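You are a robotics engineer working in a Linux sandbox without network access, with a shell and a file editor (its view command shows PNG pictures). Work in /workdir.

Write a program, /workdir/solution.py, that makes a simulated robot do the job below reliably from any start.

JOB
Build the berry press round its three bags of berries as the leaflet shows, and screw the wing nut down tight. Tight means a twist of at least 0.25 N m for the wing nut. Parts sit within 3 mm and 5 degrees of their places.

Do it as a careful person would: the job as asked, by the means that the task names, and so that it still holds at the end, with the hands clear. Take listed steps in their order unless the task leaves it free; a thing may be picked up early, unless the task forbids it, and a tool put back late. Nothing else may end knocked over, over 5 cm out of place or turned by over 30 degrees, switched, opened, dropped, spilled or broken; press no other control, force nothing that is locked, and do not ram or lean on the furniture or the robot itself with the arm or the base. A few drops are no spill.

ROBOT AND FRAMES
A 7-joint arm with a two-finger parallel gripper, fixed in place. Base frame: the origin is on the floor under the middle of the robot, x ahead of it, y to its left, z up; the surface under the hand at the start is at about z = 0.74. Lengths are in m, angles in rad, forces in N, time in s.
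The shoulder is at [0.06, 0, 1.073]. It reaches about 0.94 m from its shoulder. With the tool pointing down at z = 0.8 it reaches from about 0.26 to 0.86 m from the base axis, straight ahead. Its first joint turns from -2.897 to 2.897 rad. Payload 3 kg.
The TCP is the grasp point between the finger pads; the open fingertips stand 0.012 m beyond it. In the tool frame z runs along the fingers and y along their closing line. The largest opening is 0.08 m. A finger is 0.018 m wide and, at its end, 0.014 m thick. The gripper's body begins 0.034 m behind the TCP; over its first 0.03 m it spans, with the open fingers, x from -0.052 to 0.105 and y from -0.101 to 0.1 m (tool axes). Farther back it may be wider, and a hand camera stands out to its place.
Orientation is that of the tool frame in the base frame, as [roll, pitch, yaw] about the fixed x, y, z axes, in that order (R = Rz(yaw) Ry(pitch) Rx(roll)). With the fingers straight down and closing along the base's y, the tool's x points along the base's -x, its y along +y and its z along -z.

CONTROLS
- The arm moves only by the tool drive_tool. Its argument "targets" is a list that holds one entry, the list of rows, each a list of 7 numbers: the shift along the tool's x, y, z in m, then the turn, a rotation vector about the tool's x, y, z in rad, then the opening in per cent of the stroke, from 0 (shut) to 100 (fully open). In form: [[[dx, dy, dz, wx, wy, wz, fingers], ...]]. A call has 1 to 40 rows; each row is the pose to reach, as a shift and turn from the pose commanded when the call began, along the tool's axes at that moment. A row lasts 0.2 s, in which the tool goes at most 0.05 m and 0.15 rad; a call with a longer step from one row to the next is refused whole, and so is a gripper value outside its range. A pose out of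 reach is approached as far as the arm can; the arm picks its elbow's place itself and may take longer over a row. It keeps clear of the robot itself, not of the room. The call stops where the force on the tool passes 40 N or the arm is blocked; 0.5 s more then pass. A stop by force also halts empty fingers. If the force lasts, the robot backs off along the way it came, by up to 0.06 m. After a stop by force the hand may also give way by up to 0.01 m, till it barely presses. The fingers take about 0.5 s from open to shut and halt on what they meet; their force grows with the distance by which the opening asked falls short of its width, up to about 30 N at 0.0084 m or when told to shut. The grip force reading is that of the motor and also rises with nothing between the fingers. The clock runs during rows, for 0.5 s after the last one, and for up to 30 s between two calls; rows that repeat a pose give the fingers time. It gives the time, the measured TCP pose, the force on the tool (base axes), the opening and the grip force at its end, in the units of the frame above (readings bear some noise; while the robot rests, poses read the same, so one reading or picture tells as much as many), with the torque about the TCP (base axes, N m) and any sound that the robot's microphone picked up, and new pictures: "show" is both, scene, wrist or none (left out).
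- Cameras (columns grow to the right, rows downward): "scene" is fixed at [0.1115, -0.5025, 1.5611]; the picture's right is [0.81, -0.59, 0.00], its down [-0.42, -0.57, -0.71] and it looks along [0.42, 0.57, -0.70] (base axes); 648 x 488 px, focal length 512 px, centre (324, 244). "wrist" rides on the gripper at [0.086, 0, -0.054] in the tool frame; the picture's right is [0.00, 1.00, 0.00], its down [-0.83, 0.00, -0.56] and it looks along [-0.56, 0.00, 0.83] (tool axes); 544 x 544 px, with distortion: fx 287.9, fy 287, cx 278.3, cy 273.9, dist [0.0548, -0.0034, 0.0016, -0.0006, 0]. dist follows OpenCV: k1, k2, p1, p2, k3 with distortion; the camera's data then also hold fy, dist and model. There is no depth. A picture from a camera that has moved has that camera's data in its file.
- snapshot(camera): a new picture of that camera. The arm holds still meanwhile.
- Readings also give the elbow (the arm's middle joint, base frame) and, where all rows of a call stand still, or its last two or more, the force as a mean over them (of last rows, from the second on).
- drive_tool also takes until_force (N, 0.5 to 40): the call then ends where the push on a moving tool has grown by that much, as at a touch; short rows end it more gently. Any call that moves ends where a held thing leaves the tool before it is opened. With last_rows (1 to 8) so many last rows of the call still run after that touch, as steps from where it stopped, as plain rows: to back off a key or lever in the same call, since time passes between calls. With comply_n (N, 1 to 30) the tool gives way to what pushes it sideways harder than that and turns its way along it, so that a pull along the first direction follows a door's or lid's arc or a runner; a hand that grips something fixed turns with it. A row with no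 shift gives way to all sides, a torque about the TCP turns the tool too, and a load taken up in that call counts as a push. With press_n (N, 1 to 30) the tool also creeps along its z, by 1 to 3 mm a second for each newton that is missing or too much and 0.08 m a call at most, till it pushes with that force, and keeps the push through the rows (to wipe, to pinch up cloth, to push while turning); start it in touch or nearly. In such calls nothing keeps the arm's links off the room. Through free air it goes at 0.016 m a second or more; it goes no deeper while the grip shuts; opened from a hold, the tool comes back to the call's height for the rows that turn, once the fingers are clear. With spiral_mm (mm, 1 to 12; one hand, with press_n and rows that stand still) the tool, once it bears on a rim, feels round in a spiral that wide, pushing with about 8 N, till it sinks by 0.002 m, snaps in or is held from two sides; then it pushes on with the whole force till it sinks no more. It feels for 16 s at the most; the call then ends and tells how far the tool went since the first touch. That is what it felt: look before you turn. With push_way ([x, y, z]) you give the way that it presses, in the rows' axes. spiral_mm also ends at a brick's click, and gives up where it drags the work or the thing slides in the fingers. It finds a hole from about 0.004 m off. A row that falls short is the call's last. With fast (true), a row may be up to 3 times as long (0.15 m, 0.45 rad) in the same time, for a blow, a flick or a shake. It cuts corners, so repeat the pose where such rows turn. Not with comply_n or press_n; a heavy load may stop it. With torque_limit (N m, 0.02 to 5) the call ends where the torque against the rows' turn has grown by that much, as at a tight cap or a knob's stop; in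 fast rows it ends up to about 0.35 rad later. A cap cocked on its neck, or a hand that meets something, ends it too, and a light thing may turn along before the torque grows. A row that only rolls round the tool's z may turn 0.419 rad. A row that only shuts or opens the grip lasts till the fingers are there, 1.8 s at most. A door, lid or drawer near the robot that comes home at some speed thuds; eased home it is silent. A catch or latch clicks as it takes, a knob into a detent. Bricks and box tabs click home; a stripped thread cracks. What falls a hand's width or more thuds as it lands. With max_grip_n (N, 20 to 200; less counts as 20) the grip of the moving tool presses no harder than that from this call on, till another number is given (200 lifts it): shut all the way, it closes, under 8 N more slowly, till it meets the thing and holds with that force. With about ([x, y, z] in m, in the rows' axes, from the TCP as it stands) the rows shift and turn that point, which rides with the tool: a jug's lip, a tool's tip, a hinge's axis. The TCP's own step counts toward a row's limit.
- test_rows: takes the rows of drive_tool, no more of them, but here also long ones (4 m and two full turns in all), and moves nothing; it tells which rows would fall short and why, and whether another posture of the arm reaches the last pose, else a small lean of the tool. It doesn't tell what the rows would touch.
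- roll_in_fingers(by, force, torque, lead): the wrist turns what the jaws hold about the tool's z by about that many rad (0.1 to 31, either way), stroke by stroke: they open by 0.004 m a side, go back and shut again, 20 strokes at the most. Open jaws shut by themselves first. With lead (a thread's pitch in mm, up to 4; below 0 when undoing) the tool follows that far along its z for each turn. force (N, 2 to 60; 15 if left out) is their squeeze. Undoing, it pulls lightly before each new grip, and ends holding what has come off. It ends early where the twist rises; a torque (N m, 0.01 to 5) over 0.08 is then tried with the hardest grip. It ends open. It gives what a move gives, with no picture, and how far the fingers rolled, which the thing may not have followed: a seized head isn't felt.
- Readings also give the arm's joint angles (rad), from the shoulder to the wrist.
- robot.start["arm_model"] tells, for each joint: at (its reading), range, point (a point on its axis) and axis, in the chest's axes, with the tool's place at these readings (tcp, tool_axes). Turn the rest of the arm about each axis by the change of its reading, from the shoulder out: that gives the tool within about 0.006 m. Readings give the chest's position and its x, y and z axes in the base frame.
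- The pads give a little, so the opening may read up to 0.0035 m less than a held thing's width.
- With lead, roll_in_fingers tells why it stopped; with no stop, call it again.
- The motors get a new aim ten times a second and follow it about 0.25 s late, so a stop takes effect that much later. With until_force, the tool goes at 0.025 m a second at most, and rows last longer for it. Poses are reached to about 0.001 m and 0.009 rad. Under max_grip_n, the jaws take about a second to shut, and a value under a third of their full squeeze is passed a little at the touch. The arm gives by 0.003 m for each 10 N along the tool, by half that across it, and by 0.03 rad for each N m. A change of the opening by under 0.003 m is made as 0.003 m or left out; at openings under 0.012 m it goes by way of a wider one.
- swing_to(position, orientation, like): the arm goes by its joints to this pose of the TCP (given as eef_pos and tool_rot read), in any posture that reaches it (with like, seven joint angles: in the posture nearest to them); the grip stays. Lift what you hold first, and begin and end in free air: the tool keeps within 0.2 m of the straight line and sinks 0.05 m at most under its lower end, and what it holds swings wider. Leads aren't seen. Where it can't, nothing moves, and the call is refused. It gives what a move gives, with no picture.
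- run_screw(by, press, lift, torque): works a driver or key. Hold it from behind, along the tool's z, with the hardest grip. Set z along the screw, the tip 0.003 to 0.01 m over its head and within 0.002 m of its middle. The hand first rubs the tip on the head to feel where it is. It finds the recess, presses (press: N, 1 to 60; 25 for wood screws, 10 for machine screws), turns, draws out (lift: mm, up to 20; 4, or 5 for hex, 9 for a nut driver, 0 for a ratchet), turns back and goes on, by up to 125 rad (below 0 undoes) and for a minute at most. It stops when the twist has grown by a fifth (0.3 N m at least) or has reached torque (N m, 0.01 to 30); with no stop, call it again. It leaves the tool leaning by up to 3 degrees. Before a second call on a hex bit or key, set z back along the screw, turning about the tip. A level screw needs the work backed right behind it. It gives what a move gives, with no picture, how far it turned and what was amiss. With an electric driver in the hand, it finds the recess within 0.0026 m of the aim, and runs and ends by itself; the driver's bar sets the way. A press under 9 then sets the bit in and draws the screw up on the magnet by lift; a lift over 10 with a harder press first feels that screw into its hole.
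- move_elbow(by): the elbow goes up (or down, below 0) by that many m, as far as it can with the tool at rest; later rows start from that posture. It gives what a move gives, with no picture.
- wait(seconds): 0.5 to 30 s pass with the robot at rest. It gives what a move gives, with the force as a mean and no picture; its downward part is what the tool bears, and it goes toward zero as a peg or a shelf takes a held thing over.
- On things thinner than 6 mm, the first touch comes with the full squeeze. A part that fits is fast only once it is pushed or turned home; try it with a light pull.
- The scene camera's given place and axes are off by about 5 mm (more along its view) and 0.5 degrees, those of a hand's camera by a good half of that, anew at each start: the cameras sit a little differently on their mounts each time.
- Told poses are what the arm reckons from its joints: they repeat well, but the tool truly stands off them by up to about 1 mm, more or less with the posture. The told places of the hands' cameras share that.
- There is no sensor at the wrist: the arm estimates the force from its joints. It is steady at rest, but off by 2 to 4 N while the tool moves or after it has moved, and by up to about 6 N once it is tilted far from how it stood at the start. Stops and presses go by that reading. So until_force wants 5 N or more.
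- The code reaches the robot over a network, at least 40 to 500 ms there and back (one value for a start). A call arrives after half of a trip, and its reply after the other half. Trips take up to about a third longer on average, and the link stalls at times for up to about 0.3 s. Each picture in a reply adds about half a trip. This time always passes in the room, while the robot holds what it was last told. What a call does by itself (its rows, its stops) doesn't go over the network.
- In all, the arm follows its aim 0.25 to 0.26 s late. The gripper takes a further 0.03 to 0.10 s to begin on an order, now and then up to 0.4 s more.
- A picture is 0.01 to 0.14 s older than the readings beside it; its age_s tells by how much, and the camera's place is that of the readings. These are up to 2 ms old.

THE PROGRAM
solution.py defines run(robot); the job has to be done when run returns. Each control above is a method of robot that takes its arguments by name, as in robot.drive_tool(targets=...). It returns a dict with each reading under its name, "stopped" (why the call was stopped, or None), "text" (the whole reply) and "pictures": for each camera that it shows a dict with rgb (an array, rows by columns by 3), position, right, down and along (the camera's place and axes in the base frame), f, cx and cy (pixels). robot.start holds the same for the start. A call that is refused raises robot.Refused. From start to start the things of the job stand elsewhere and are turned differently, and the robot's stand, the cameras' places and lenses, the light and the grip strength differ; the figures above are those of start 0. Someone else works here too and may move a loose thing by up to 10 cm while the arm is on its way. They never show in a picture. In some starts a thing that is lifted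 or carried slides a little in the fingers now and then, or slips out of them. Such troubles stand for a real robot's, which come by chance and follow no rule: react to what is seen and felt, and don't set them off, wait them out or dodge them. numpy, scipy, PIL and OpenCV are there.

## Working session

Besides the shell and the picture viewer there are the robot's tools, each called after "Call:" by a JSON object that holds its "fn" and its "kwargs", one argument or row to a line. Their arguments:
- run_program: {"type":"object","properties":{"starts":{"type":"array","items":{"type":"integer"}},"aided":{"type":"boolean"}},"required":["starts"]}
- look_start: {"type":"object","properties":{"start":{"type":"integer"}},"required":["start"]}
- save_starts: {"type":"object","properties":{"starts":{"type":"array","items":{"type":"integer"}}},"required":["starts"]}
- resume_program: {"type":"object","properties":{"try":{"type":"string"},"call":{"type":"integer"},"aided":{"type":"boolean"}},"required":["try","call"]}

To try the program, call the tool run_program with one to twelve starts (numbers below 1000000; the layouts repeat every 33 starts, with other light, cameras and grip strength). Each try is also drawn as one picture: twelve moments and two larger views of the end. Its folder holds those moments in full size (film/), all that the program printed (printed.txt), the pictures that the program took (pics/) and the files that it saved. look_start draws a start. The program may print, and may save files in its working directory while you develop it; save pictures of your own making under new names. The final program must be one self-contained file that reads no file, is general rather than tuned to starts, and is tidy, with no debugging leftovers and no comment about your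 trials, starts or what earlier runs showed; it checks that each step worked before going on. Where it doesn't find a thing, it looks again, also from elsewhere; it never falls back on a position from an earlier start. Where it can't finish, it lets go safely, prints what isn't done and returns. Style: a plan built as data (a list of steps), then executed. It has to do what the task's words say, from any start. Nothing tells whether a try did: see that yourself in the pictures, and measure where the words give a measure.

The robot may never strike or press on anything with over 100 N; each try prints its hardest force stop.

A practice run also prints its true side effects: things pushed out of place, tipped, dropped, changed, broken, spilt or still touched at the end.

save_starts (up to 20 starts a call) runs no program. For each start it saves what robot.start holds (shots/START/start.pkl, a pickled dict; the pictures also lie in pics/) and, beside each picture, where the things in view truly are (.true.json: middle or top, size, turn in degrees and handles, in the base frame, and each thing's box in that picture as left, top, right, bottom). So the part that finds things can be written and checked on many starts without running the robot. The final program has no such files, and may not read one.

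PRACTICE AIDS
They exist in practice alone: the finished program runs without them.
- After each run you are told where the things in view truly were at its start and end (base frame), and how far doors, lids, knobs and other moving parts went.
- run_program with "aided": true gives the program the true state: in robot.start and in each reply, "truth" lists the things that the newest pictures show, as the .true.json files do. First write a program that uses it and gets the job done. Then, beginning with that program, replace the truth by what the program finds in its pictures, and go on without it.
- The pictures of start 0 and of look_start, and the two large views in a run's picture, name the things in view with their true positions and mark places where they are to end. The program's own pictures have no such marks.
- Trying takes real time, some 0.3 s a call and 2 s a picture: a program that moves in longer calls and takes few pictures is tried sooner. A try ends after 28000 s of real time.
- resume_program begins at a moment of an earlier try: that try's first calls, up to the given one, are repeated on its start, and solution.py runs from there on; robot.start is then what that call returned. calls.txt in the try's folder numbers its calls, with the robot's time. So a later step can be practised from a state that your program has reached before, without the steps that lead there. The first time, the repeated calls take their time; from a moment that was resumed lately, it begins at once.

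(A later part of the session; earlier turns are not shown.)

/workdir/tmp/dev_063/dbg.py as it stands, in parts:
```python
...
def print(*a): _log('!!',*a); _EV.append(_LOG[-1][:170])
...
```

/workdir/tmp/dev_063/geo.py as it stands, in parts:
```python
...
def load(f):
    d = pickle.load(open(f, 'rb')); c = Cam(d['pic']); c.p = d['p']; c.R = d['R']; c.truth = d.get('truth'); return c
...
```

```bash
cd /workdir && export OMP_NUM_THREADS=1 && cat > tmp/col2.py <<'E'
import pickle,numpy as np,cv2
O=pickle.load(open('tmp/col.pkl','rb'))
def chroma(px):
    t=np.log(px.astype(float)+20); return np.median(t[...,0]-t[...,1]),np.median(t[...,2]-t[...,1])
rows=[]
for s,(rec,ims,st) in O.items():
    m=np.zeros((544,544),np.uint8)
    cv2.fillConvexPoly(m,np.array([(20,490),(120,410),(140,395),(115,395),(10,480)]),1)
    cv2.fillConvexPoly(m,np.array([(544-20,490),(544-110,410),(544-125,400),(544-105,400),(544-10,480)]),1)
    w=chroma(np.vstack([im[m>0] for im in ims])); w0=chroma(st[m>0])
    tab=chroma(np.vstack([im[:360].reshape(-1,3) for im in ims]))
    bot=chroma(st[540:543,200:340])
    rows.append((s,w,w0,tab,bot,{k:np.median(np.vstack(v),0)[:2] for k,v in rec.items()}))
names=['pan','tray','bag','stave','board','block','washer','nut']
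R={'white':np.array([r[1] for r in rows]),'white0':np.array([r[2] for r in rows]),'table':np.array([r[3] for r in rows]),'bottom0':np.array([r[4] for r in rows])}
for k,v in R.items(): print(k,'mean',v.mean(0).round(2),'sd',v.std(0).round(3),'min',v.min(0).round(2),'max',v.max(0).round(2))
for n in names:
    ok=[i for i,r in enumerate(rows) if n in r[5]]; v=np.array([rows[i][5][n] for i in ok])
    print(n,len(v),'mean',v.mean(0).round(2),'min',v.min(0).round(2),'max',v.max(0).round(2),'sd',v.std(0).round(3),*['| %s %s'%(k,(v-R[k][ok]).std(0).round(3)) for k in R])
for r in sorted(rows,key=lambda r:r[5]['tray'][1]-r[5]['tray'][0])[:6]+sorted(rows,key=lambda r:r[5]['tray'][1]-r[5]['tray'][0])[-3:]: print(r[0],np.round(r[1],2),np.round(r[2],2),np.round(r[3],2),{k:v.round(2).tolist() for k,v in r[5].items() if k in('tray','bag','nut')})
im=O[163][2].copy(); im[m>0]=im[m>0]//2+[0,100,0]; im2=O[5][2].copy() if 5 in O else im; im2[m>0]=im2[m>0]//2+[0,100,0]; cv2.imwrite('tmp/o.png',np.hstack([im,im2])[...,::-1])
E
python tmp/col2.py
```

```text
white mean [ 0.02 -0.05] sd [0.033 0.032] min [-0.06 -0.13] max [0.18 0.02]
white0 mean [ 0.07 -0.11] sd [0.036 0.043] min [-0.02 -0.23] max [0.24 0.  ]
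table mean [ 0.16 -0.3 ] sd [0.033 0.039] min [ 0.09 -0.38] max [ 0.32 -0.18]
bottom0 mean [ 0.11 -0.18] sd [0.041 0.048] min [ 0.01 -0.29] max [ 0.29 -0.06]
pan 84 mean [ 0.71 -0.11] min [ 0.56 -0.18] max [ 0.91 -0.06] sd [0.067 0.022] | white [0.058 0.031] | white0 [0.059 0.039] | table [0.06  0.036] | bottom0 [0.071 0.047]
tray 84 mean [-0.08 -0.  ] min [-0.17 -0.09] max [0.07 0.05] sd [0.031 0.023] | white [0.017 0.03 ] | white0 [0.021 0.038] | table [0.02  0.034] | bottom0 [0.031 0.046]
bag 84 mean [0.53 0.1 ] min [0.46 0.02] max [0.7  0.16] sd [0.038 0.028] | white [0.023 0.027] | white0 [0.028 0.032] | table [0.022 0.028] | bottom0 [0.033 0.049]
stave 84 mean [ 0.29 -0.46] min [ 0.22 -0.55] max [ 0.43 -0.39] sd [0.037 0.029] | white [0.021 0.033] | white0 [0.024 0.044] | table [0.02  0.039] | bottom0 [0.035 0.053]
board 84 mean [ 0.3  -0.37] min [ 0.21 -0.5 ] max [ 0.45 -0.27] sd [0.04 0.04] | white [0.032 0.05 ] | white0 [0.038 0.06 ] | table [0.022 0.047] | bottom0 [0.038 0.057]
block 82 mean [ 0.21 -0.42] min [ 0.13 -0.57] max [ 0.36 -0.31] sd [0.041 0.046] | white [0.027 0.042] | white0 [0.029 0.048] | table [0.021 0.041] | bottom0 [0.033 0.056]
washer 84 mean [ 0.13 -0.58] min [-0.02 -1.11] max [ 0.4 -0. ] sd [0.098 0.374] | white [0.098 0.379] | white0 [0.1   0.381] | table [0.096 0.377] | bottom0 [0.098 0.377]
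nut 84 mean [ 0.05 -0.05] min [-0.03 -0.12] max [0.2  0.01] sd [0.033 0.025] | white [0.021 0.032] | white0 [0.026 0.038] | table [0.017 0.034] | bottom0 [0.03  0.046]
163 [ 0.18 -0.12] [ 0.24 -0.23] [ 0.32 -0.38] {'nut': [0.20000000298023224, -0.11999999731779099], 'bag': [0.699999988079071, 0.019999999552965164], 'tray': [0.07000000029802322, -0.09000000357627869]}
168 [ 0.12 -0.13] [ 0.15 -0.18] [ 0.24 -0.36] {'tray': [-0.019999999552965164, -0.029999999329447746], 'nut': [0.11999999731779099, -0.07999999821186066], 'bag': [0.6399999856948853, 0.05999999865889549]}
30 [ 0.05 -0.01] [ 0.09 -0.05] [ 0.23 -0.31] {'tray': [-0.029999999329447746, -0.03999999910593033], 'bag': [0.5899999737739563, 0.11999999731779099], 'nut': [0.14000000059604645, -0.09000000357627869]}
28 [ 0.07 -0.06] [ 0.11 -0.11] [ 0.18 -0.27] {'tray': [-0.019999999552965164, -0.029999999329447746], 'bag': [0.5699999928474426, 0.10000000149011612], 'nut': [0.10000000149011612, -0.07000000029802322]}
16 [ 0.06 -0.13] [ 0.14 -0.23] [ 0.19 -0.37] {'tray': [-0.05000000074505806, -0.05000000074505806], 'bag': [0.5600000023841858, 0.05000000074505806], 'nut': [0.07000000029802322, -0.10999999940395355]}
9 [ 0.06 -0.08] [ 0.11 -0.15] [ 0.22 -0.35] {'tray': [-0.05000000074505806, -0.03999999910593033], 'nut': [0.09000000357627869, -0.09000000357627869], 'bag': [0.5699999928474426, 0.07000000029802322]}
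14 [-0.06 -0.04] [ 0.01 -0.12] [ 0.09 -0.33] {'tray': [-0.17000000178813934, -0.009999999776482582], 'bag': [0.46000000834465027, 0.09000000357627869], 'nut': [-0.029999999329447746, -0.05999999865889549]}
109 [-0.04  0.02] [ 0.03 -0.06] [ 0.13 -0.25] {'tray': [-0.12999999523162842, 0.03999999910593033], 'bag': [0.4699999988079071, 0.14000000059604645], 'nut': [0.009999999776482582, -0.019999999552965164]}
13 [-0.03  0.01] [-0.02  0.  ] [ 0.12 -0.22] {'tray': [-0.15000000596046448, 0.03999999910593033], 'nut': [-0.009999999776482582, 0.0], 'bag': [0.47999998927116394, 0.15000000596046448]}
```

Call:
{"fn": "save_starts", "kwargs": {
  "starts": [5001,5002,5003,5004,5005,5006,5007,5008,5009,5010,5011,5012,5013,5014,5015,5016,5017,5018,5019,5020]
}}

```text
shots/5001: start.pkl, pics/000_scene.true.json, pics/000_wrist.true.json
shots/5002: start.pkl, pics/000_scene.true.json, pics/000_wrist.true.json
shots/5003: start.pkl, pics/000_scene.true.json, pics/000_wrist.true.json
shots/5004: start.pkl, pics/000_scene.true.json, pics/000_wrist.true.json
shots/5005: start.pkl, pics/000_scene.true.json, pics/000_wrist.true.json
shots/5006: start.pkl, pics/000_scene.true.json, pics/000_wrist.true.json
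shots/5007: start.pkl, pics/000_scene.true.json, pics/000_wrist.true.json
shots/5008: start.pkl, pics/000_scene.true.json, pics/000_wrist.true.json
shots/5009: start.pkl, pics/000_scene.true.json, pics/000_wrist.true.json
shots/5010: start.pkl, pics/000_scene.true.json, pics/000_wrist.true.json
shots/5011: start.pkl, pics/000_scene.true.json, pics/000_wrist.true.json
shots/5012: start.pkl, pics/000_scene.true.json, pics/000_wrist.true.json
shots/5013: start.pkl, pics/000_scene.true.json, pics/000_wrist.true.json
shots/5014: start.pkl, pics/000_scene.true.json, pics/000_wrist.true.json
shots/5015: start.pkl, pics/000_scene.true.json, pics/000_wrist.true.json
shots/5016: start.pkl, pics/000_scene.true.json, pics/000_wrist.true.json
shots/5017: start.pkl, pics/000_scene.true.json, pics/000_wrist.true.json
shots/5018: start.pkl, pics/000_scene.true.json, pics/000_wrist.true.json
shots/5019: start.pkl, pics/000_scene.true.json, pics/000_wrist.true.json
shots/5020: start.pkl, pics/000_scene.true.json, pics/000_wrist.true.json
```

```bash
cd /workdir; ls dev; grep -n "PAINTS" -A16 dev/p3_view.py | head -80
```

```text
ba.py
dbg.py
e1.py
e10.py
e11.py
e12.py
e2.py
e3.py
e4.py
e5.py
e6.py
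e7.py
e8.py
e9.py
ed.py
geo.py
lib0.py
lib1.py
mk.sh
p1_geo.py
p2_shapes.py
p3_view.py
p4_find.py
p5_arm.py
p6_job.py
res.py
res2.py
tools.py
3:PAINTS = {  # by the logarithms of red over green and blue over green
4-    "red": lambda r, b: (r + b > 0.15) & (b < 0.08),
5-    "purple": lambda r, b: (r > 0.15) & (b > -0.1),
6-    "wood": lambda r, b: (r - b > 0.17) & (b < -0.03) & (b > -0.85),
7-    "brass": lambda r, b: (r < 0.5) & (b < -0.06),
8-    "iron": lambda r, b: (abs(r) < 0.25) & (abs(b) < 0.2),
9-    "slate": lambda r, b: r - b < 0.1,
10-}
11-
12-
13-def sample(image, uv):
14-    uv = np.clip(uv, -9, 9999).astype(np.float32)
15-    flat = uv.reshape(-1, 2)
16-    flat = np.vstack([flat, np.zeros((512 - len(flat) % 512, 2), np.float32)]).reshape(-1, 512, 2)
17-    out = cv2.remap(image, flat, None, cv2.INTER_LINEAR).reshape(flat.shape[0] * 512, -1)[:uv.size // 2]
18-    return out.reshape(uv.shape[:-1] + image.shape[2:])
19-
--
94:        return np.mean(PAINTS[shape.paint](red - green, blue - green) | glare) >= 0.4
95-
96-    def trace(self, edges, poses):
97-        uv = self.project(carry(poses, edges[:, :3]))
98-        return uv, self.project(carry(poses, edges[:, :3] + 1e-4 * edges[:, 3:])) - uv
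99-
100-    def scores(self, edges, poses, field):
101-        uv, way = self.trace(edges, poses)
102-        return (sample(field, uv) * doubled(way)).sum(-1).sum(-1) / max(len(edges), 1)
103-
104-    def snap(self, edges, pose, reach):
105-        """Moves each edge point across its edge to the nearest strong step in colour."""
106-        uv, way = self.trace(edges, pose)
107-        way /= np.linalg.norm(way, axis=1)[:, None] + 1e-12
108-        normal = way[:, ::-1] * [1, -1]
109-        offsets = span(reach + 1.5, 0.5)
110-        across = uv[:, None] + offsets[None, :, None] * normal[:, None]
```

```bash
cd /workdir; cat tmp/col2.py; cat tmp/base.py; ls shots | head -80
```

```text
import pickle,numpy as np,cv2
O=pickle.load(open('tmp/col.pkl','rb'))
def chroma(px):
    t=np.log(px.astype(float)+20); return np.median(t[...,0]-t[...,1]),np.median(t[...,2]-t[...,1])
rows=[]
for s,(rec,ims,st) in O.items():
    m=np.zeros((544,544),np.uint8)
    cv2.fillConvexPoly(m,np.array([(20,490),(120,410),(140,395),(115,395),(10,480)]),1)
    cv2.fillConvexPoly(m,np.array([(544-20,490),(544-110,410),(544-125,400),(544-105,400),(544-10,480)]),1)
    w=chroma(np.vstack([im[m>0] for im in ims])); w0=chroma(st[m>0])
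    tab=chroma(np.vstack([im[:360].reshape(-1,3) for im in ims]))
    bot=chroma(st[540:543,200:340])
    rows.append((s,w,w0,tab,bot,{k:np.median(np.vstack(v),0)[:2] for k,v in rec.items()}))
names=['pan','tray','bag','stave','board','block','washer','nut']
R={'white':np.array([r[1] for r in rows]),'white0':np.array([r[2] for r in rows]),'table':np.array([r[3] for r in rows]),'bottom0':np.array([r[4] for r in rows])}
for k,v in R.items(): print(k,'mean',v.mean(0).round(2),'sd',v.std(0).round(3),'min',v.min(0).round(2),'max',v.max(0).round(2))
for n in names:
    ok=[i for i,r in enumerate(rows) if n in r[5]]; v=np.array([rows[i][5][n] for i in ok])
    print(n,len(v),'mean',v.mean(0).round(2),'min',v.min(0).round(2),'max',v.max(0).round(2),'sd',v.std(0).round(3),*['| %s %s'%(k,(v-R[k][ok]).std(0).round(3)) for k in R])
for r in sorted(rows,key=lambda r:r[5]['tray'][1]-r[5]['tray'][0])[:6]+sorted(rows,key=lambda r:r[5]['tray'][1]-r[5]['tray'][0])[-3:]: print(r[0],np.round(r[1],2),np.round(r[2],2),np.round(r[3],2),{k:v.round(2).tolist() for k,v in r[5].items() if k in('tray','bag','nut')})
im=O[163][2].copy(); im[m>0]=im[m>0]//2+[0,100,0]; im2=O[5][2].copy() if 5 in O else im; im2[m>0]=im2[m>0]//2+[0,100,0]; cv2.imwrite('tmp/o.png',np.hstack([im,im2])[...,::-1])
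exec(open('/workdir/tmp/ov.py').read().split("if __name__")[0])
def xy(p): return '(%.1f %.1f %.1f y%.1f t%.1f)'%(*(p[:3,3]*1000),yaw_of(p)/DEG,math.acos(min(1,abs(p[2,2])))/DEG)
def states(run): return pickle.load(open(glob.glob('/workdir/runs/%s*'%run)[0]+'/views.pkl','rb'))
0
1
10
11
12
13
14
15
16
17
18
19
2
20
21
22
23
24
25
26
27
28
29
3
30
31
32
4
5
5001
5002
5003
5004
5005
5006
5007
5008
5009
5010
5011
5012
5013
5014
5015
5016
5017
5018
5019
5020
6
7
8
9
```

```bash
cd /workdir; cat dev/p1_geo.py dev/p2_shapes.py dev/p3_view.py
```

```text
"""Builds the berry press round its three bags and screws the wing nut down.

Everything is found with the wrist camera by matching edge models of the parts.
Poses are 4 x 4 matrices in the base frame; a part's origin is the middle of its underside.
"""
import itertools
import math
from dataclasses import dataclass

import cv2
import numpy as np
from scipy.spatial.transform import Rotation

MM = 0.001
DEG = math.pi / 180
UP = np.array([0.0, 0.0, 1.0])
TABLE = 0.74


# ---------------------------------------------------------------- poses

def spin(vector):
    return Rotation.from_rotvec(vector).as_matrix()


def frame(place=(0, 0, 0), axes=np.eye(3)):
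    pose = np.eye(4)
    pose[:3, :3], pose[:3, 3] = axes, place
    return pose


def upright(x=0.0, y=0.0, z=0.0, yaw=0.0):
    return frame((x, y, z), spin(UP * yaw))


def step_of(six):
    """Poses for shifts and rotation vectors, one or many."""
    six = np.asarray(six, float)
    pose = np.tile(np.eye(4), six.shape[:-1] + (1, 1))
    pose[..., :3, :3], pose[..., :3, 3] = spin(six[..., 3:]), six[..., :3]
    return pose


def inverse(pose):
    return frame(-pose[:3, :3].T @ pose[:3, 3], pose[:3, :3].T)


def carry(pose, points):
    return points @ np.swapaxes(pose[..., :3, :3], -1, -2) + (pose[:, None, :3, 3] if pose.ndim == 3 else pose[:3, 3])


def shifted(pose, by):
    return frame(pose[:3, 3] + by, pose[:3, :3])


def at_height(pose, z):
    return shifted(pose, UP * (z - pose[2, 3]))


def unit(vector):
    return vector / np.linalg.norm(vector)


def yaw_of(pose):
    return math.atan2(pose[1, 0], pose[0, 0])


def heading(angle):
    return np.array([math.cos(angle), math.sin(angle), 0.0])


def wrapped(angle, period=2 * math.pi):
    return (angle + period / 2) % period - period / 2


def apart(one, other):
    return float(np.linalg.norm(one[:2, 3] - other[:2, 3]))


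def tilt_of(pose):
    return math.acos(min(1.0, pose[2, 2]))


def turned_like(pose, other, period):
    """The pose, turned about its axis as near to the other as its symmetry allows."""
    turn = yaw_of(inverse(pose) @ other)
    return pose @ upright(yaw=turn - (wrapped(turn, period) if period else 0.0))


def hand_at(place, yaw=0.0, lean=0.0):
    """Fingers down, the camera on the side opposite to yaw, the hand leaning towards yaw."""
    return frame(place, spin(UP * yaw) @ spin([0, lean + math.pi, 0]))


def grid(*axes):
    return np.stack(np.meshgrid(*axes, indexing="ij"), -1).reshape(-1, len(axes))


def span(half, step):
    return np.arange(-round(half / step), round(half / step) + 1) * step


# ---------------------------------------------------------------- solids and their edges (sizes in mm)

def line(start, end, spacing=2.5):
    """Points along an edge, each with the edge's direction."""
    start, end = np.array(start, float), np.array(end, float)
    length = np.linalg.norm(end - start)
    count = max(2, round(length / spacing))
    points = start + ((np.arange(count) + 1.0) / (count + 1))[:, None] * (end - start)
    return np.hstack([points * MM, np.tile((end - start) / length, (count, 1))])


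def circle(radius, z, count=None):
    angle = np.linspace(0, 2 * math.pi, count or max(20, round(2.2 * radius)), endpoint=False)
    cos, sin = np.cos(angle), np.sin(angle)
    return np.column_stack([radius * MM * cos, radius * MM * sin, z * MM + 0 * cos, -sin, cos, 0 * cos])


def outline(corners, z, spacing=2.5):
    return np.vstack([line((*a, z), (*b, z), spacing) for a, b in zip(corners, corners[1:] + corners[:1])])


def placed(pose, edges):
    return np.hstack([carry(pose, edges[:, :3]), edges[:, 3:] @ pose[:3, :3].T])


def turned(edges, angles):
    return np.vstack([placed(upright(yaw=angle), edges) for angle in angles])


class Box:
    def __init__(self, x, y, z):
        self.sides = np.array([x, y, z], float)
        self.low, self.high = self.sides.T * MM

    def face(self, level=1):
        (x0, x1), (y0, y1), z = self.sides
        return outline([(x0, y0), (x1, y0), (x1, y1), (x0, y1)], z[level])

    def edges(self):
        x, y, z = self.sides
        posts = [line((a, b, z[0]), (a, b, z[1]), 4) for a in x for b in y]
        return np.vstack([self.face(0), self.face(1), *posts])

    def distance(self, points):
        out = np.maximum(self.low - points, points - self.high)
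        return np.linalg.norm(np.maximum(out, 0), axis=-1) + np.minimum(out.max(-1), 0)

    def hides(self, eye, points, skin):
        way = points - eye + 1e-12
        a, b = (self.low + skin - eye) / way, (self.high - skin - eye) / way
        return np.maximum(np.minimum(a, b).max(1), 0) < np.minimum(np.maximum(a, b).min(1), 1)


class Tube:
    def __init__(self, inner, outer, z):
        self.inner, self.outer, self.low, self.high = inner * MM, outer * MM, z[0] * MM, z[1] * MM

    def edges(self):
        return np.vstack([circle(self.outer / MM, z / MM) for z in (self.low, self.high)])

    def distance(self, points):
        radius = np.hypot(points[..., 0], points[..., 1])
        out = np.stack([np.maximum(radius - self.outer, self.inner - radius if self.inner else -1),
                        np.maximum(self.low - points[..., 2], points[..., 2] - self.high)], -1)
        return np.linalg.norm(np.maximum(out, 0), axis=-1) + np.minimum(out.max(-1), 0)

    def hides(self, eye, points, skin):
        way = points - eye + 1e-12
        a, b = (self.low + skin - eye[2]) / way[:, 2], (self.high - skin - eye[2]) / way[:, 2]
        first, last = np.maximum(np.minimum(a, b), 0), np.minimum(np.maximum(a, b), 1)
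        nearest = np.clip(-(way[:, :2] @ eye[:2]) / (way[:, :2] ** 2).sum(1), first, last)
        radii = [np.linalg.norm(eye[:2] + t[:, None] * way[:, :2], axis=1) for t in (first, last, nearest)]
        return (first < last) & (radii[2] < self.outer - skin) & (np.maximum(*radii[:2]) > self.inner + skin)

    def flanks(self, eye):
        """The two straight edges of the outline as seen from the eye."""
        reach = math.hypot(*eye[:2])
        if reach < 1.05 * self.outer:
            return np.zeros((0, 6))
        side = math.acos(self.outer / reach)
        post = line((self.outer / MM, 0, self.low / MM), (self.outer / MM, 0, self.high / MM))
        return turned(post, math.atan2(eye[1], eye[0]) + np.array([side, -side]))


class Slanted:
    """A solid in another pose."""

    def __init__(self, solid, pose):
        self.solid, self.pose, self.back = solid, pose, inverse(pose)

    def edges(self):
        return placed(self.pose, self.solid.edges())

    def distance(self, points):
        return self.solid.distance(carry(self.back, points))

    def hides(self, eye, points, skin):
        return self.solid.hides(carry(self.back, eye), carry(self.back, points), skin)

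    def flanks(self, eye):
        return placed(self.pose, self.solid.flanks(carry(self.back, eye)))


class Shape:
    """A part: its solids, the level outline by which it is searched, its other edges and its paint.

    period is the turn about its axis after which it looks the same, 0 for a round part.
    """

    def __init__(self, name, solids, top, more=(), period=0.0, barrel=None, paint=None, spots=None):
        self.name, self.solids, self.period, self.barrel, self.paint = name, solids, period, barrel, paint
        self.top = np.vstack(top)
        self.angular = bool(np.abs(np.sum(self.top[:, :2] * self.top[:, 3:5], axis=1)).max() > MM)
        self.edges = np.vstack([self.top, *more])
        self.hull = np.vstack([solid.edges()[:, :3] for solid in solids])
        self.spots = None if spots is None else spots[:, :3]

    def edges_from(self, eye):
        return self.edges if self.barrel is None else np.vstack([self.edges, self.barrel.flanks(eye)])


def clearance(points, things):
    near = [(shape, pose) for shape, pose in things if np.linalg.norm(points[0, :2] - pose[:2, 3]) < 0.36]
    return min([solid.distance(carry(inverse(pose), points)).min() for shape, pose in near for solid in shape.solids], default=1.0)


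def overlap(one, other, depth=MM):
    return min(clearance(carry(a[1], a[0].hull), [b]) for a, b in ((one, other), (other, one))) < -depth


SOCKETS = np.arange(10) * 36 * DEG
RIBS = np.arange(3) * 120 * DEG
SOCKET_EDGES = np.vstack([line((r, -w, 51), (r, w, 51), 5) for r, w in ((60.45, 11.5), (64.15, 11.5), (75.2, 15), (79.55, 15))]
                         + [line((65, w, 51), (75, w, 51)) for w in (-17.45, 17.45)])
PAN_MARKS = np.vstack([turned(line((12, w, 44.5), (58, w, 44.5)), RIBS) for w in (-1.5, 1.5)]
                      + [line((106, w, 36), (125, w, 35), 1) for w in (-6.1, 6.1)])
PAN = Shape("pan", [Tube(99.6, 103.75, (36, 56)), Tube(0, 103.75, (28, 36)), Tube(0, 6, (36, 191))],
            [circle(103.75, 56), circle(99.6, 56, 110)], [circle(4.2, 194), turned(SOCKET_EDGES, SOCKETS), PAN_MARKS[::2]],
            period=36 * DEG, paint="red", spots=np.vstack([circle(101.7, 56, 30), circle(89, 36, 60)]))

TRAY_RIM = [Box((-169, 169), sorted((s * 138, s * 142.5)), (0, 13.4)) for s in (-1, 1)]
TRAY_RIM += [Box(sorted((s * 164.5, s * 169)), (-142.5, 142.5), (0, 13.4)) for s in (-1, 1)]
TRAY = Shape("tray", TRAY_RIM,
             [line((s * 169.2, -125, 13.4), (s * 169.2, 125, 13.4), 4) for s in (-1, 1)]
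             + [line((-150, s * 142.5, 13.4), (150, s * 142.5, 13.4), 4) for s in (-1, 1)],
             period=180 * DEG, paint="slate", spots=outline([(-158, -132), (158, -132), (158, 132), (-158, 132)], 4, 20))

BAG = Shape("bag", [Tube(0, 20, (0, 76)), Tube(0, 22, (7.5, 60))], [circle(5.55, 78.4, 28), circle(2.5, 78.4, 16)],
            [circle(20, 76, 30), circle(22, 7.5, 40)], barrel=Tube(0, 23, (12, 66)),
            paint="purple", spots=np.vstack([circle(10, 77, 12), circle(15, 76.5, 20)]))

LYING_BAG = Shape("lying bag", [Box((-38, 38), (-22, 22), (0, 22)), Box((-33, 33), (-14, 14), (0, 44))],
                  [outline([(39, -15), (39, 15), (31, 23), (-31, 23), (-39, 15), (-39, -15), (-31, -23), (31, -23)], 23)],
                  period=180 * DEG, paint="purple", spots=grid(span(25, 5), (-8, 0, 8), [44]) * MM)

POSTS = [(x, y) for x in (-17, 17) for y in (-5, 5)]
STAVE = Shape("stave", [Box((-17, 17), (-5, 5), (0, 113.5)), Box((-15.5, 15.5), (-3.5, 3.5), (0, 115))],
              [outline([(-17, -5), (17, -5), (17, 5), (-17, 5)], 113.5, 2)],
              [outline([(-15.5, -3.5), (15.5, -3.5), (15.5, 3.5), (-15.5, 3.5)], 115, 3), *(line((*at, 20), (*at, 113), 4) for at in POSTS)],
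              period=180 * DEG, paint="wood",
              spots=np.vstack([line((-15, 0, 115), (15, 0, 115))]
                              + [line((x, y, 25), (x, y, 110), 10) for x, y in ((17, 0), (-17, 0), (0, 5), (0, -5))]))

FOOTED_STAVE = Shape("stave", STAVE.solids, [STAVE.edges], [line((x, -4, 2.5), (x, 4, 2.5), 0.5) for x in (-17, 17)])


def fallen_stave(half, height):
    """The ends are sampled densely, since they alone fix the stave along its length."""
    top, bottom = ([line((-57, y, z), (57, y, z), 3) for y in (-half, half)]
                   + [line((x, -0.8 * half, z), (x, 0.8 * half, z), half / count) for x in (-57, 57)] for z, count in ((height, 9), (0, 4)))
    return Shape("fallen stave", [Box((-57, 57), (-half, half), (0, height))], top, bottom, period=180 * DEG, paint="wood",
                 spots=grid(span(50, 10), (-0.6 * half, 0, 0.6 * half), [height]) * MM)


FLAT_STAVE, EDGE_STAVE = fallen_stave(17, 10), fallen_stave(5, 34)

SLOT_PLACES = grid((-73.5, 11.5), span(100, 50), [4]) * MM     # on the tray that holds the staves
SLOT_WALLS = [Box((-17, 17), y, (0, 21)) for y in ((-10.7, -6.3), (6.3, 10.7))]
SLOT = Shape("slot", SLOT_WALLS, [wall.face() for wall in SLOT_WALLS])

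HOOP = Shape("hoop", [Tube(66.7, 81.1, (17.5, 21)), Tube(78, 81.1, (0, 21))], [circle(66.7, 21), circle(81.1, 21)],
             [circle(83, 0, 60)])

BATTENS = [Box((-40, 40), y, (14, 27)) for y in ((-23, -11), (11, 23))]
BOARD = Shape("board", [Tube(6.6, 61.5, (0, 14)), *BATTENS], [circle(61.5, 14), circle(6.6, 14)],
              [circle(61.5, 0, 50), *(batten.face() for batten in BATTENS)],
              period=180 * DEG, paint="wood", spots=circle(53, 14, 40))

BLOCK = Shape("block", [Tube(6.6, 26, (0, 30))], [circle(26, 30), circle(7.7, 30)], [circle(26, 0, 40)],
              barrel=Tube(0, 26, (0, 30)), paint="wood", spots=circle(17, 30))

WASHER = Shape("washer", [Tube(6.6, 20, (0, 6))], [circle(20, 6), circle(7.2, 6)], [circle(20, 0, 30)],
               paint="brass", spots=circle(14, 6))

PEDESTAL = Shape("pedestal", [Tube(0, 12, (-8, 0))], [circle(12, 0)])      # under the washer on its tray

WING_EDGES = np.vstack([line((18, y, 26.5), (36, y, 32.5), 1.5) for y in (-3.7, 3.7)] + [line((41, -3.7, 31), (41, 3.7, 31))])
NUT = Shape("nut", [Tube(6, 16, (0, 26)), Box((16, 41), (-3.7, 3.7), (12, 26)), Box((-41, -16), (-3.7, 3.7), (12, 26))],
            [circle(16, 26), circle(6.6, 26)], [circle(16, 0, 30), turned(WING_EDGES, (0, math.pi))],
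            period=180 * DEG, barrel=Tube(0, 16, (0, 26)), paint="iron",
            spots=np.vstack([circle(12, 26), turned(line((20, 0, 27), (36, 0, 32.5)), (0, math.pi))]))
WING_FACE = [(16, 5), (36.5, 11.5), (38.5, 14), (41, 27), (39.5, 30.5), (36, 32), (16, 26)]
WING_FACES = np.vstack([line((side * x0, 3.7, z0), (side * x1, 3.7, z1), 1.5)
                        for side in (1, -1) for (x0, z0), (x1, z1) in zip(WING_FACE, WING_FACE[1:])])


def tumbled(shape, pitch, roll=0, more=()):
    """The shape resting on its barrel, tipped back by pitch so that its underside faces x; in degrees."""
    radius, height = shape.barrel.outer / MM, shape.barrel.high / MM
    pose = frame(axes=spin([0, -pitch * DEG, 0])) @ upright(z=-shape.barrel.high / 2, yaw=(roll - 90) * DEG)
    pose = shifted(pose, -carry(pose, shape.barrel.edges()[:, :3])[:, 2].min() * UP)
    edges = np.vstack([*(circle(r, z) for r in (radius, 6.6) for z in (0, height)), *more])
    lying = Shape("lying " + shape.name, [Slanted(solid, pose) for solid in shape.solids], [placed(pose, edges)], period=360 * DEG,
                  barrel=Slanted(shape.barrel, pose), paint=shape.paint, spots=placed(pose, circle(radius, height / 2)))
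    edges = lying.edges_from(UP)
    lying.top = edges[~np.any([solid.hides(UP, edges[:, :3], 0.3 * MM) for solid in lying.solids], 0)]
    return lying


LYING_BLOCK = tumbled(BLOCK, 90)
LYING_NUTS = [tumbled(NUT, 90, roll, [WING_FACES]) for roll in (0, -12, 12)]
UPSET_NUT = tumbled(NUT, 154, 0, [WING_FACES])


# ---------------------------------------------------------------- pictures

PAINTS = {  # by the logarithms of red over green and blue over green
    "red": lambda r, b: (r + b > 0.15) & (b < 0.08),
    "purple": lambda r, b: (r > 0.15) & (b > -0.1),
    "wood": lambda r, b: (r - b > 0.17) & (b < -0.03) & (b > -0.85),
    "brass": lambda r, b: (r < 0.5) & (b < -0.06),
    "iron": lambda r, b: (abs(r) < 0.25) & (abs(b) < 0.2),
    "slate": lambda r, b: r - b < 0.1,
}


def sample(image, uv):
    uv = np.clip(uv, -9, 9999).astype(np.float32)
    flat = uv.reshape(-1, 2)
    flat = np.vstack([flat, np.zeros((512 - len(flat) % 512, 2), np.float32)]).reshape(-1, 512, 2)
    out = cv2.remap(image, flat, None, cv2.INTER_LINEAR).reshape(flat.shape[0] * 512, -1)[:uv.size // 2]
    return out.reshape(uv.shape[:-1] + image.shape[2:])


def edge_field(tone, blur):
    """Per pixel, the doubled angle of the colour gradient, scaled to at most 1 by its strength."""
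    tone = cv2.GaussianBlur(tone, (0, 0), blur)
    gx, gy = (cv2.Sobel(tone, cv2.CV_32F, *order, scale=blur / 8) for order in ((1, 0), (0, 1)))
    xx, yy, xy = (gx * gx).sum(2), (gy * gy).sum(2), (gx * gy).sum(2)
    return np.dstack([xx - yy, 2 * xy]) / (xx + yy + 0.035 ** 2)[..., None]


def doubled(way):
    """What edge_field shows across an edge that runs this way."""
    x, y = way[..., 0], way[..., 1]
    return np.stack([y * y - x * x, -2 * x * y], -1) / (x * x + y * y + 1e-18)[..., None]


class View:
    """One wrist picture, with the pose of the hand that took it."""

    def __init__(self, picture, hand, mount, gap):
        self.rgb, self.hand, self.mount = picture["rgb"], hand, mount
        self.focal = np.array([picture["f"], picture.get("fy", picture["f"])], float)
        self.centre = np.array([picture["cx"], picture["cy"]], float)
        self.dist = picture.get("dist", [0.0] * 5)
        self.tone = np.log(self.rgb.astype(np.float32) + 20)
        self.free = np.zeros(self.rgb.shape[:2], np.float32)
        self.free[4:-4, 4:-4] = 1
        half = gap / 2 / MM
        pad = grid((-9.5, 9.5), (half, half + 14.5), (-6, 12.5))
        link = np.vstack([grid((-10, 10), (half + 1, half + 15), (-3,)), grid((-11, 11), (half + 7, half + 29), (-28, -38))])
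        body = grid((-10, 19), (-90, 0, 90), (-34, -45))
        for part, side in itertools.product((pad, link, body), (1, -1)):
            corners = self.project(carry(hand, part * [MM, side * MM, MM]))
            cv2.fillConvexPoly(self.free, cv2.convexHull(np.clip(corners, -2000, 2000).astype(np.int32)), 0)
        self.sharp, self.soft = (edge_field(self.tone, blur) * self.free[..., None] for blur in (0.9, 2.2))

    @property
    def eye(self):
        return (self.hand @ self.mount)[:3, 3]

    def project(self, points, mount=None):
        camera = self.hand @ (self.mount if mount is None else mount)
        local = (points - camera[:3, 3]) @ camera[:3, :3]
        depth = np.maximum(local[..., 2], 1e-3)
        x, y = np.clip(local[..., 0] / depth, -2, 2), np.clip(local[..., 1] / depth, -2, 2)
        k1, k2, p1, p2, k3 = self.dist
        r = x * x + y * y
        gain = 1 + r * (k1 + r * (k2 + r * k3))
        return np.stack([x * gain + 2 * p1 * x * y + p2 * (r + 2 * x * x),
                         y * gain + 2 * p2 * x * y + p1 * (r + 2 * y * y)], -1) * self.focal + self.centre

    def shows(self, points, things):
        """Which points are in the picture and not behind the hand or one of the things."""
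        seen = sample(self.free, self.project(points)) > 0.9
        for shape, pose in things:
            back = inverse(pose)
            eye, local = carry(back, self.eye), carry(back, points)
            for solid in shape.solids:
                seen &= ~solid.hides(eye, local, 0.3 * MM)
        return seen

    def edges(self, shape, pose, others):
        edges = shape.edges_from(carry(inverse(pose), self.eye))
        return edges[self.shows(carry(pose, edges[:, :3]), [(shape, pose), *others])]

    def painted(self, shape, pose, others):
        """Whether the picture has the shape's colour where the shape would be."""
        if shape.paint is None:
            return True
        spots = carry(pose, shape.spots + 0.2 * MM * UP)
        spots = spots[self.shows(spots, [(shape, pose), *others])]
        if not len(spots):
            return False
        red, green, blue = sample(self.tone, self.project(spots)).T
        glare = np.minimum(red, blue) > math.log(245)
        return np.mean(PAINTS[shape.paint](red - green, blue - green) | glare) >= 0.4

    def trace(self, edges, poses):
        uv = self.project(carry(poses, edges[:, :3]))
        return uv, self.project(carry(poses, edges[:, :3] + 1e-4 * edges[:, 3:])) - uv

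    def scores(self, edges, poses, field):
        uv, way = self.trace(edges, poses)
        return (sample(field, uv) * doubled(way)).sum(-1).sum(-1) / max(len(edges), 1)

    def snap(self, edges, pose, reach):
        """Moves each edge point across its edge to the nearest strong step in colour."""
        uv, way = self.trace(edges, pose)
        way /= np.linalg.norm(way, axis=1)[:, None] + 1e-12
        normal = way[:, ::-1] * [1, -1]
        offsets = span(reach + 1.5, 0.5)
        across = uv[:, None] + offsets[None, :, None] * normal[:, None]
        profile = sum(sample(self.tone, across + k * way[:, None]) for k in (-1.2, 0, 1.2)) / 3
        slope = np.linalg.norm(profile[:, 4:] + profile[:, 3:-1] - profile[:, 1:-3] - profile[:, :-4], axis=2) / 3
        offsets = offsets[3:-3]
        before, here, after = slope[:, :-2], slope[:, 1:-1], slope[:, 2:]
        merit = np.where((here > before) & (here >= after), np.sqrt(here) * np.exp(-0.5 * (offsets / reach) ** 2), 0)
        pick = np.arange(len(uv)), merit.argmax(1)
        bend = np.minimum(before[pick] - 2 * here[pick] + after[pick], -1e-9)
        offset = offsets[pick[1]] + 0.25 * np.clip((before[pick] - after[pick]) / bend, -2, 2)
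        weight = np.clip((here[pick] - 0.02) / 0.06, 0, 1) * (merit[pick] > 0)
        return uv + offset[:, None] * normal, normal, weight


def descend(misfit, weight, start, sigma, slack):
    """Robust least squares with a prior: the parameters are near 0, by sigma."""
    values = start.copy()
    for _ in range(3):
        error = misfit(values)
        slopes = np.column_stack([(misfit(values + 1e-5 * unit) - error) / 1e-5 for unit in np.eye(len(values))])
        for _ in range(4):
            trust = weight / (1 + (error / slack) ** 2)
            change = -np.linalg.solve(slopes.T @ (slopes * trust[:, None]) + np.diag(sigma ** -2.0),
                                      slopes.T @ (error * trust) + values * sigma ** -2.0)
            values, error = values + change, error + slopes @ change
        if np.abs(change).max() < 1e-3:
            break
    return values


def refine(views, shape, pose, others, sigma, pivot=None, start=None, reaches=(3.0, 2.0, 1.5)):
    """Fits the shape to the pictures; it may move by about sigma along and round the pivot's axes."""
    pivot = frame(pose[:3, 3]) if pivot is None else pivot
    local = inverse(pivot) @ pose
    values = np.zeros(6) if start is None else start
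    for reach in reaches:
        now = pivot @ step_of(values) @ local
        seen = [(view, view.edges(shape, now, others)) for view in views]
        if min(len(edges) for _, edges in seen) < 12:
            return pose, 0.0
        found, normal, weight = map(np.concatenate, zip(*(view.snap(edges, now, reach) for view, edges in seen)))

        def misfit(six):
            moved = pivot @ step_of(six) @ local
            return ((np.vstack([view.project(carry(moved, edges[:, :3])) for view, edges in seen]) - found) * normal).sum(1)

        values = descend(misfit, weight, values, np.array(sigma), reach / 3)
    pose = pivot @ step_of(values) @ local
    return pose, float(np.mean([view.scores(edges, pose, view.sharp) for view, edges in seen]))
```

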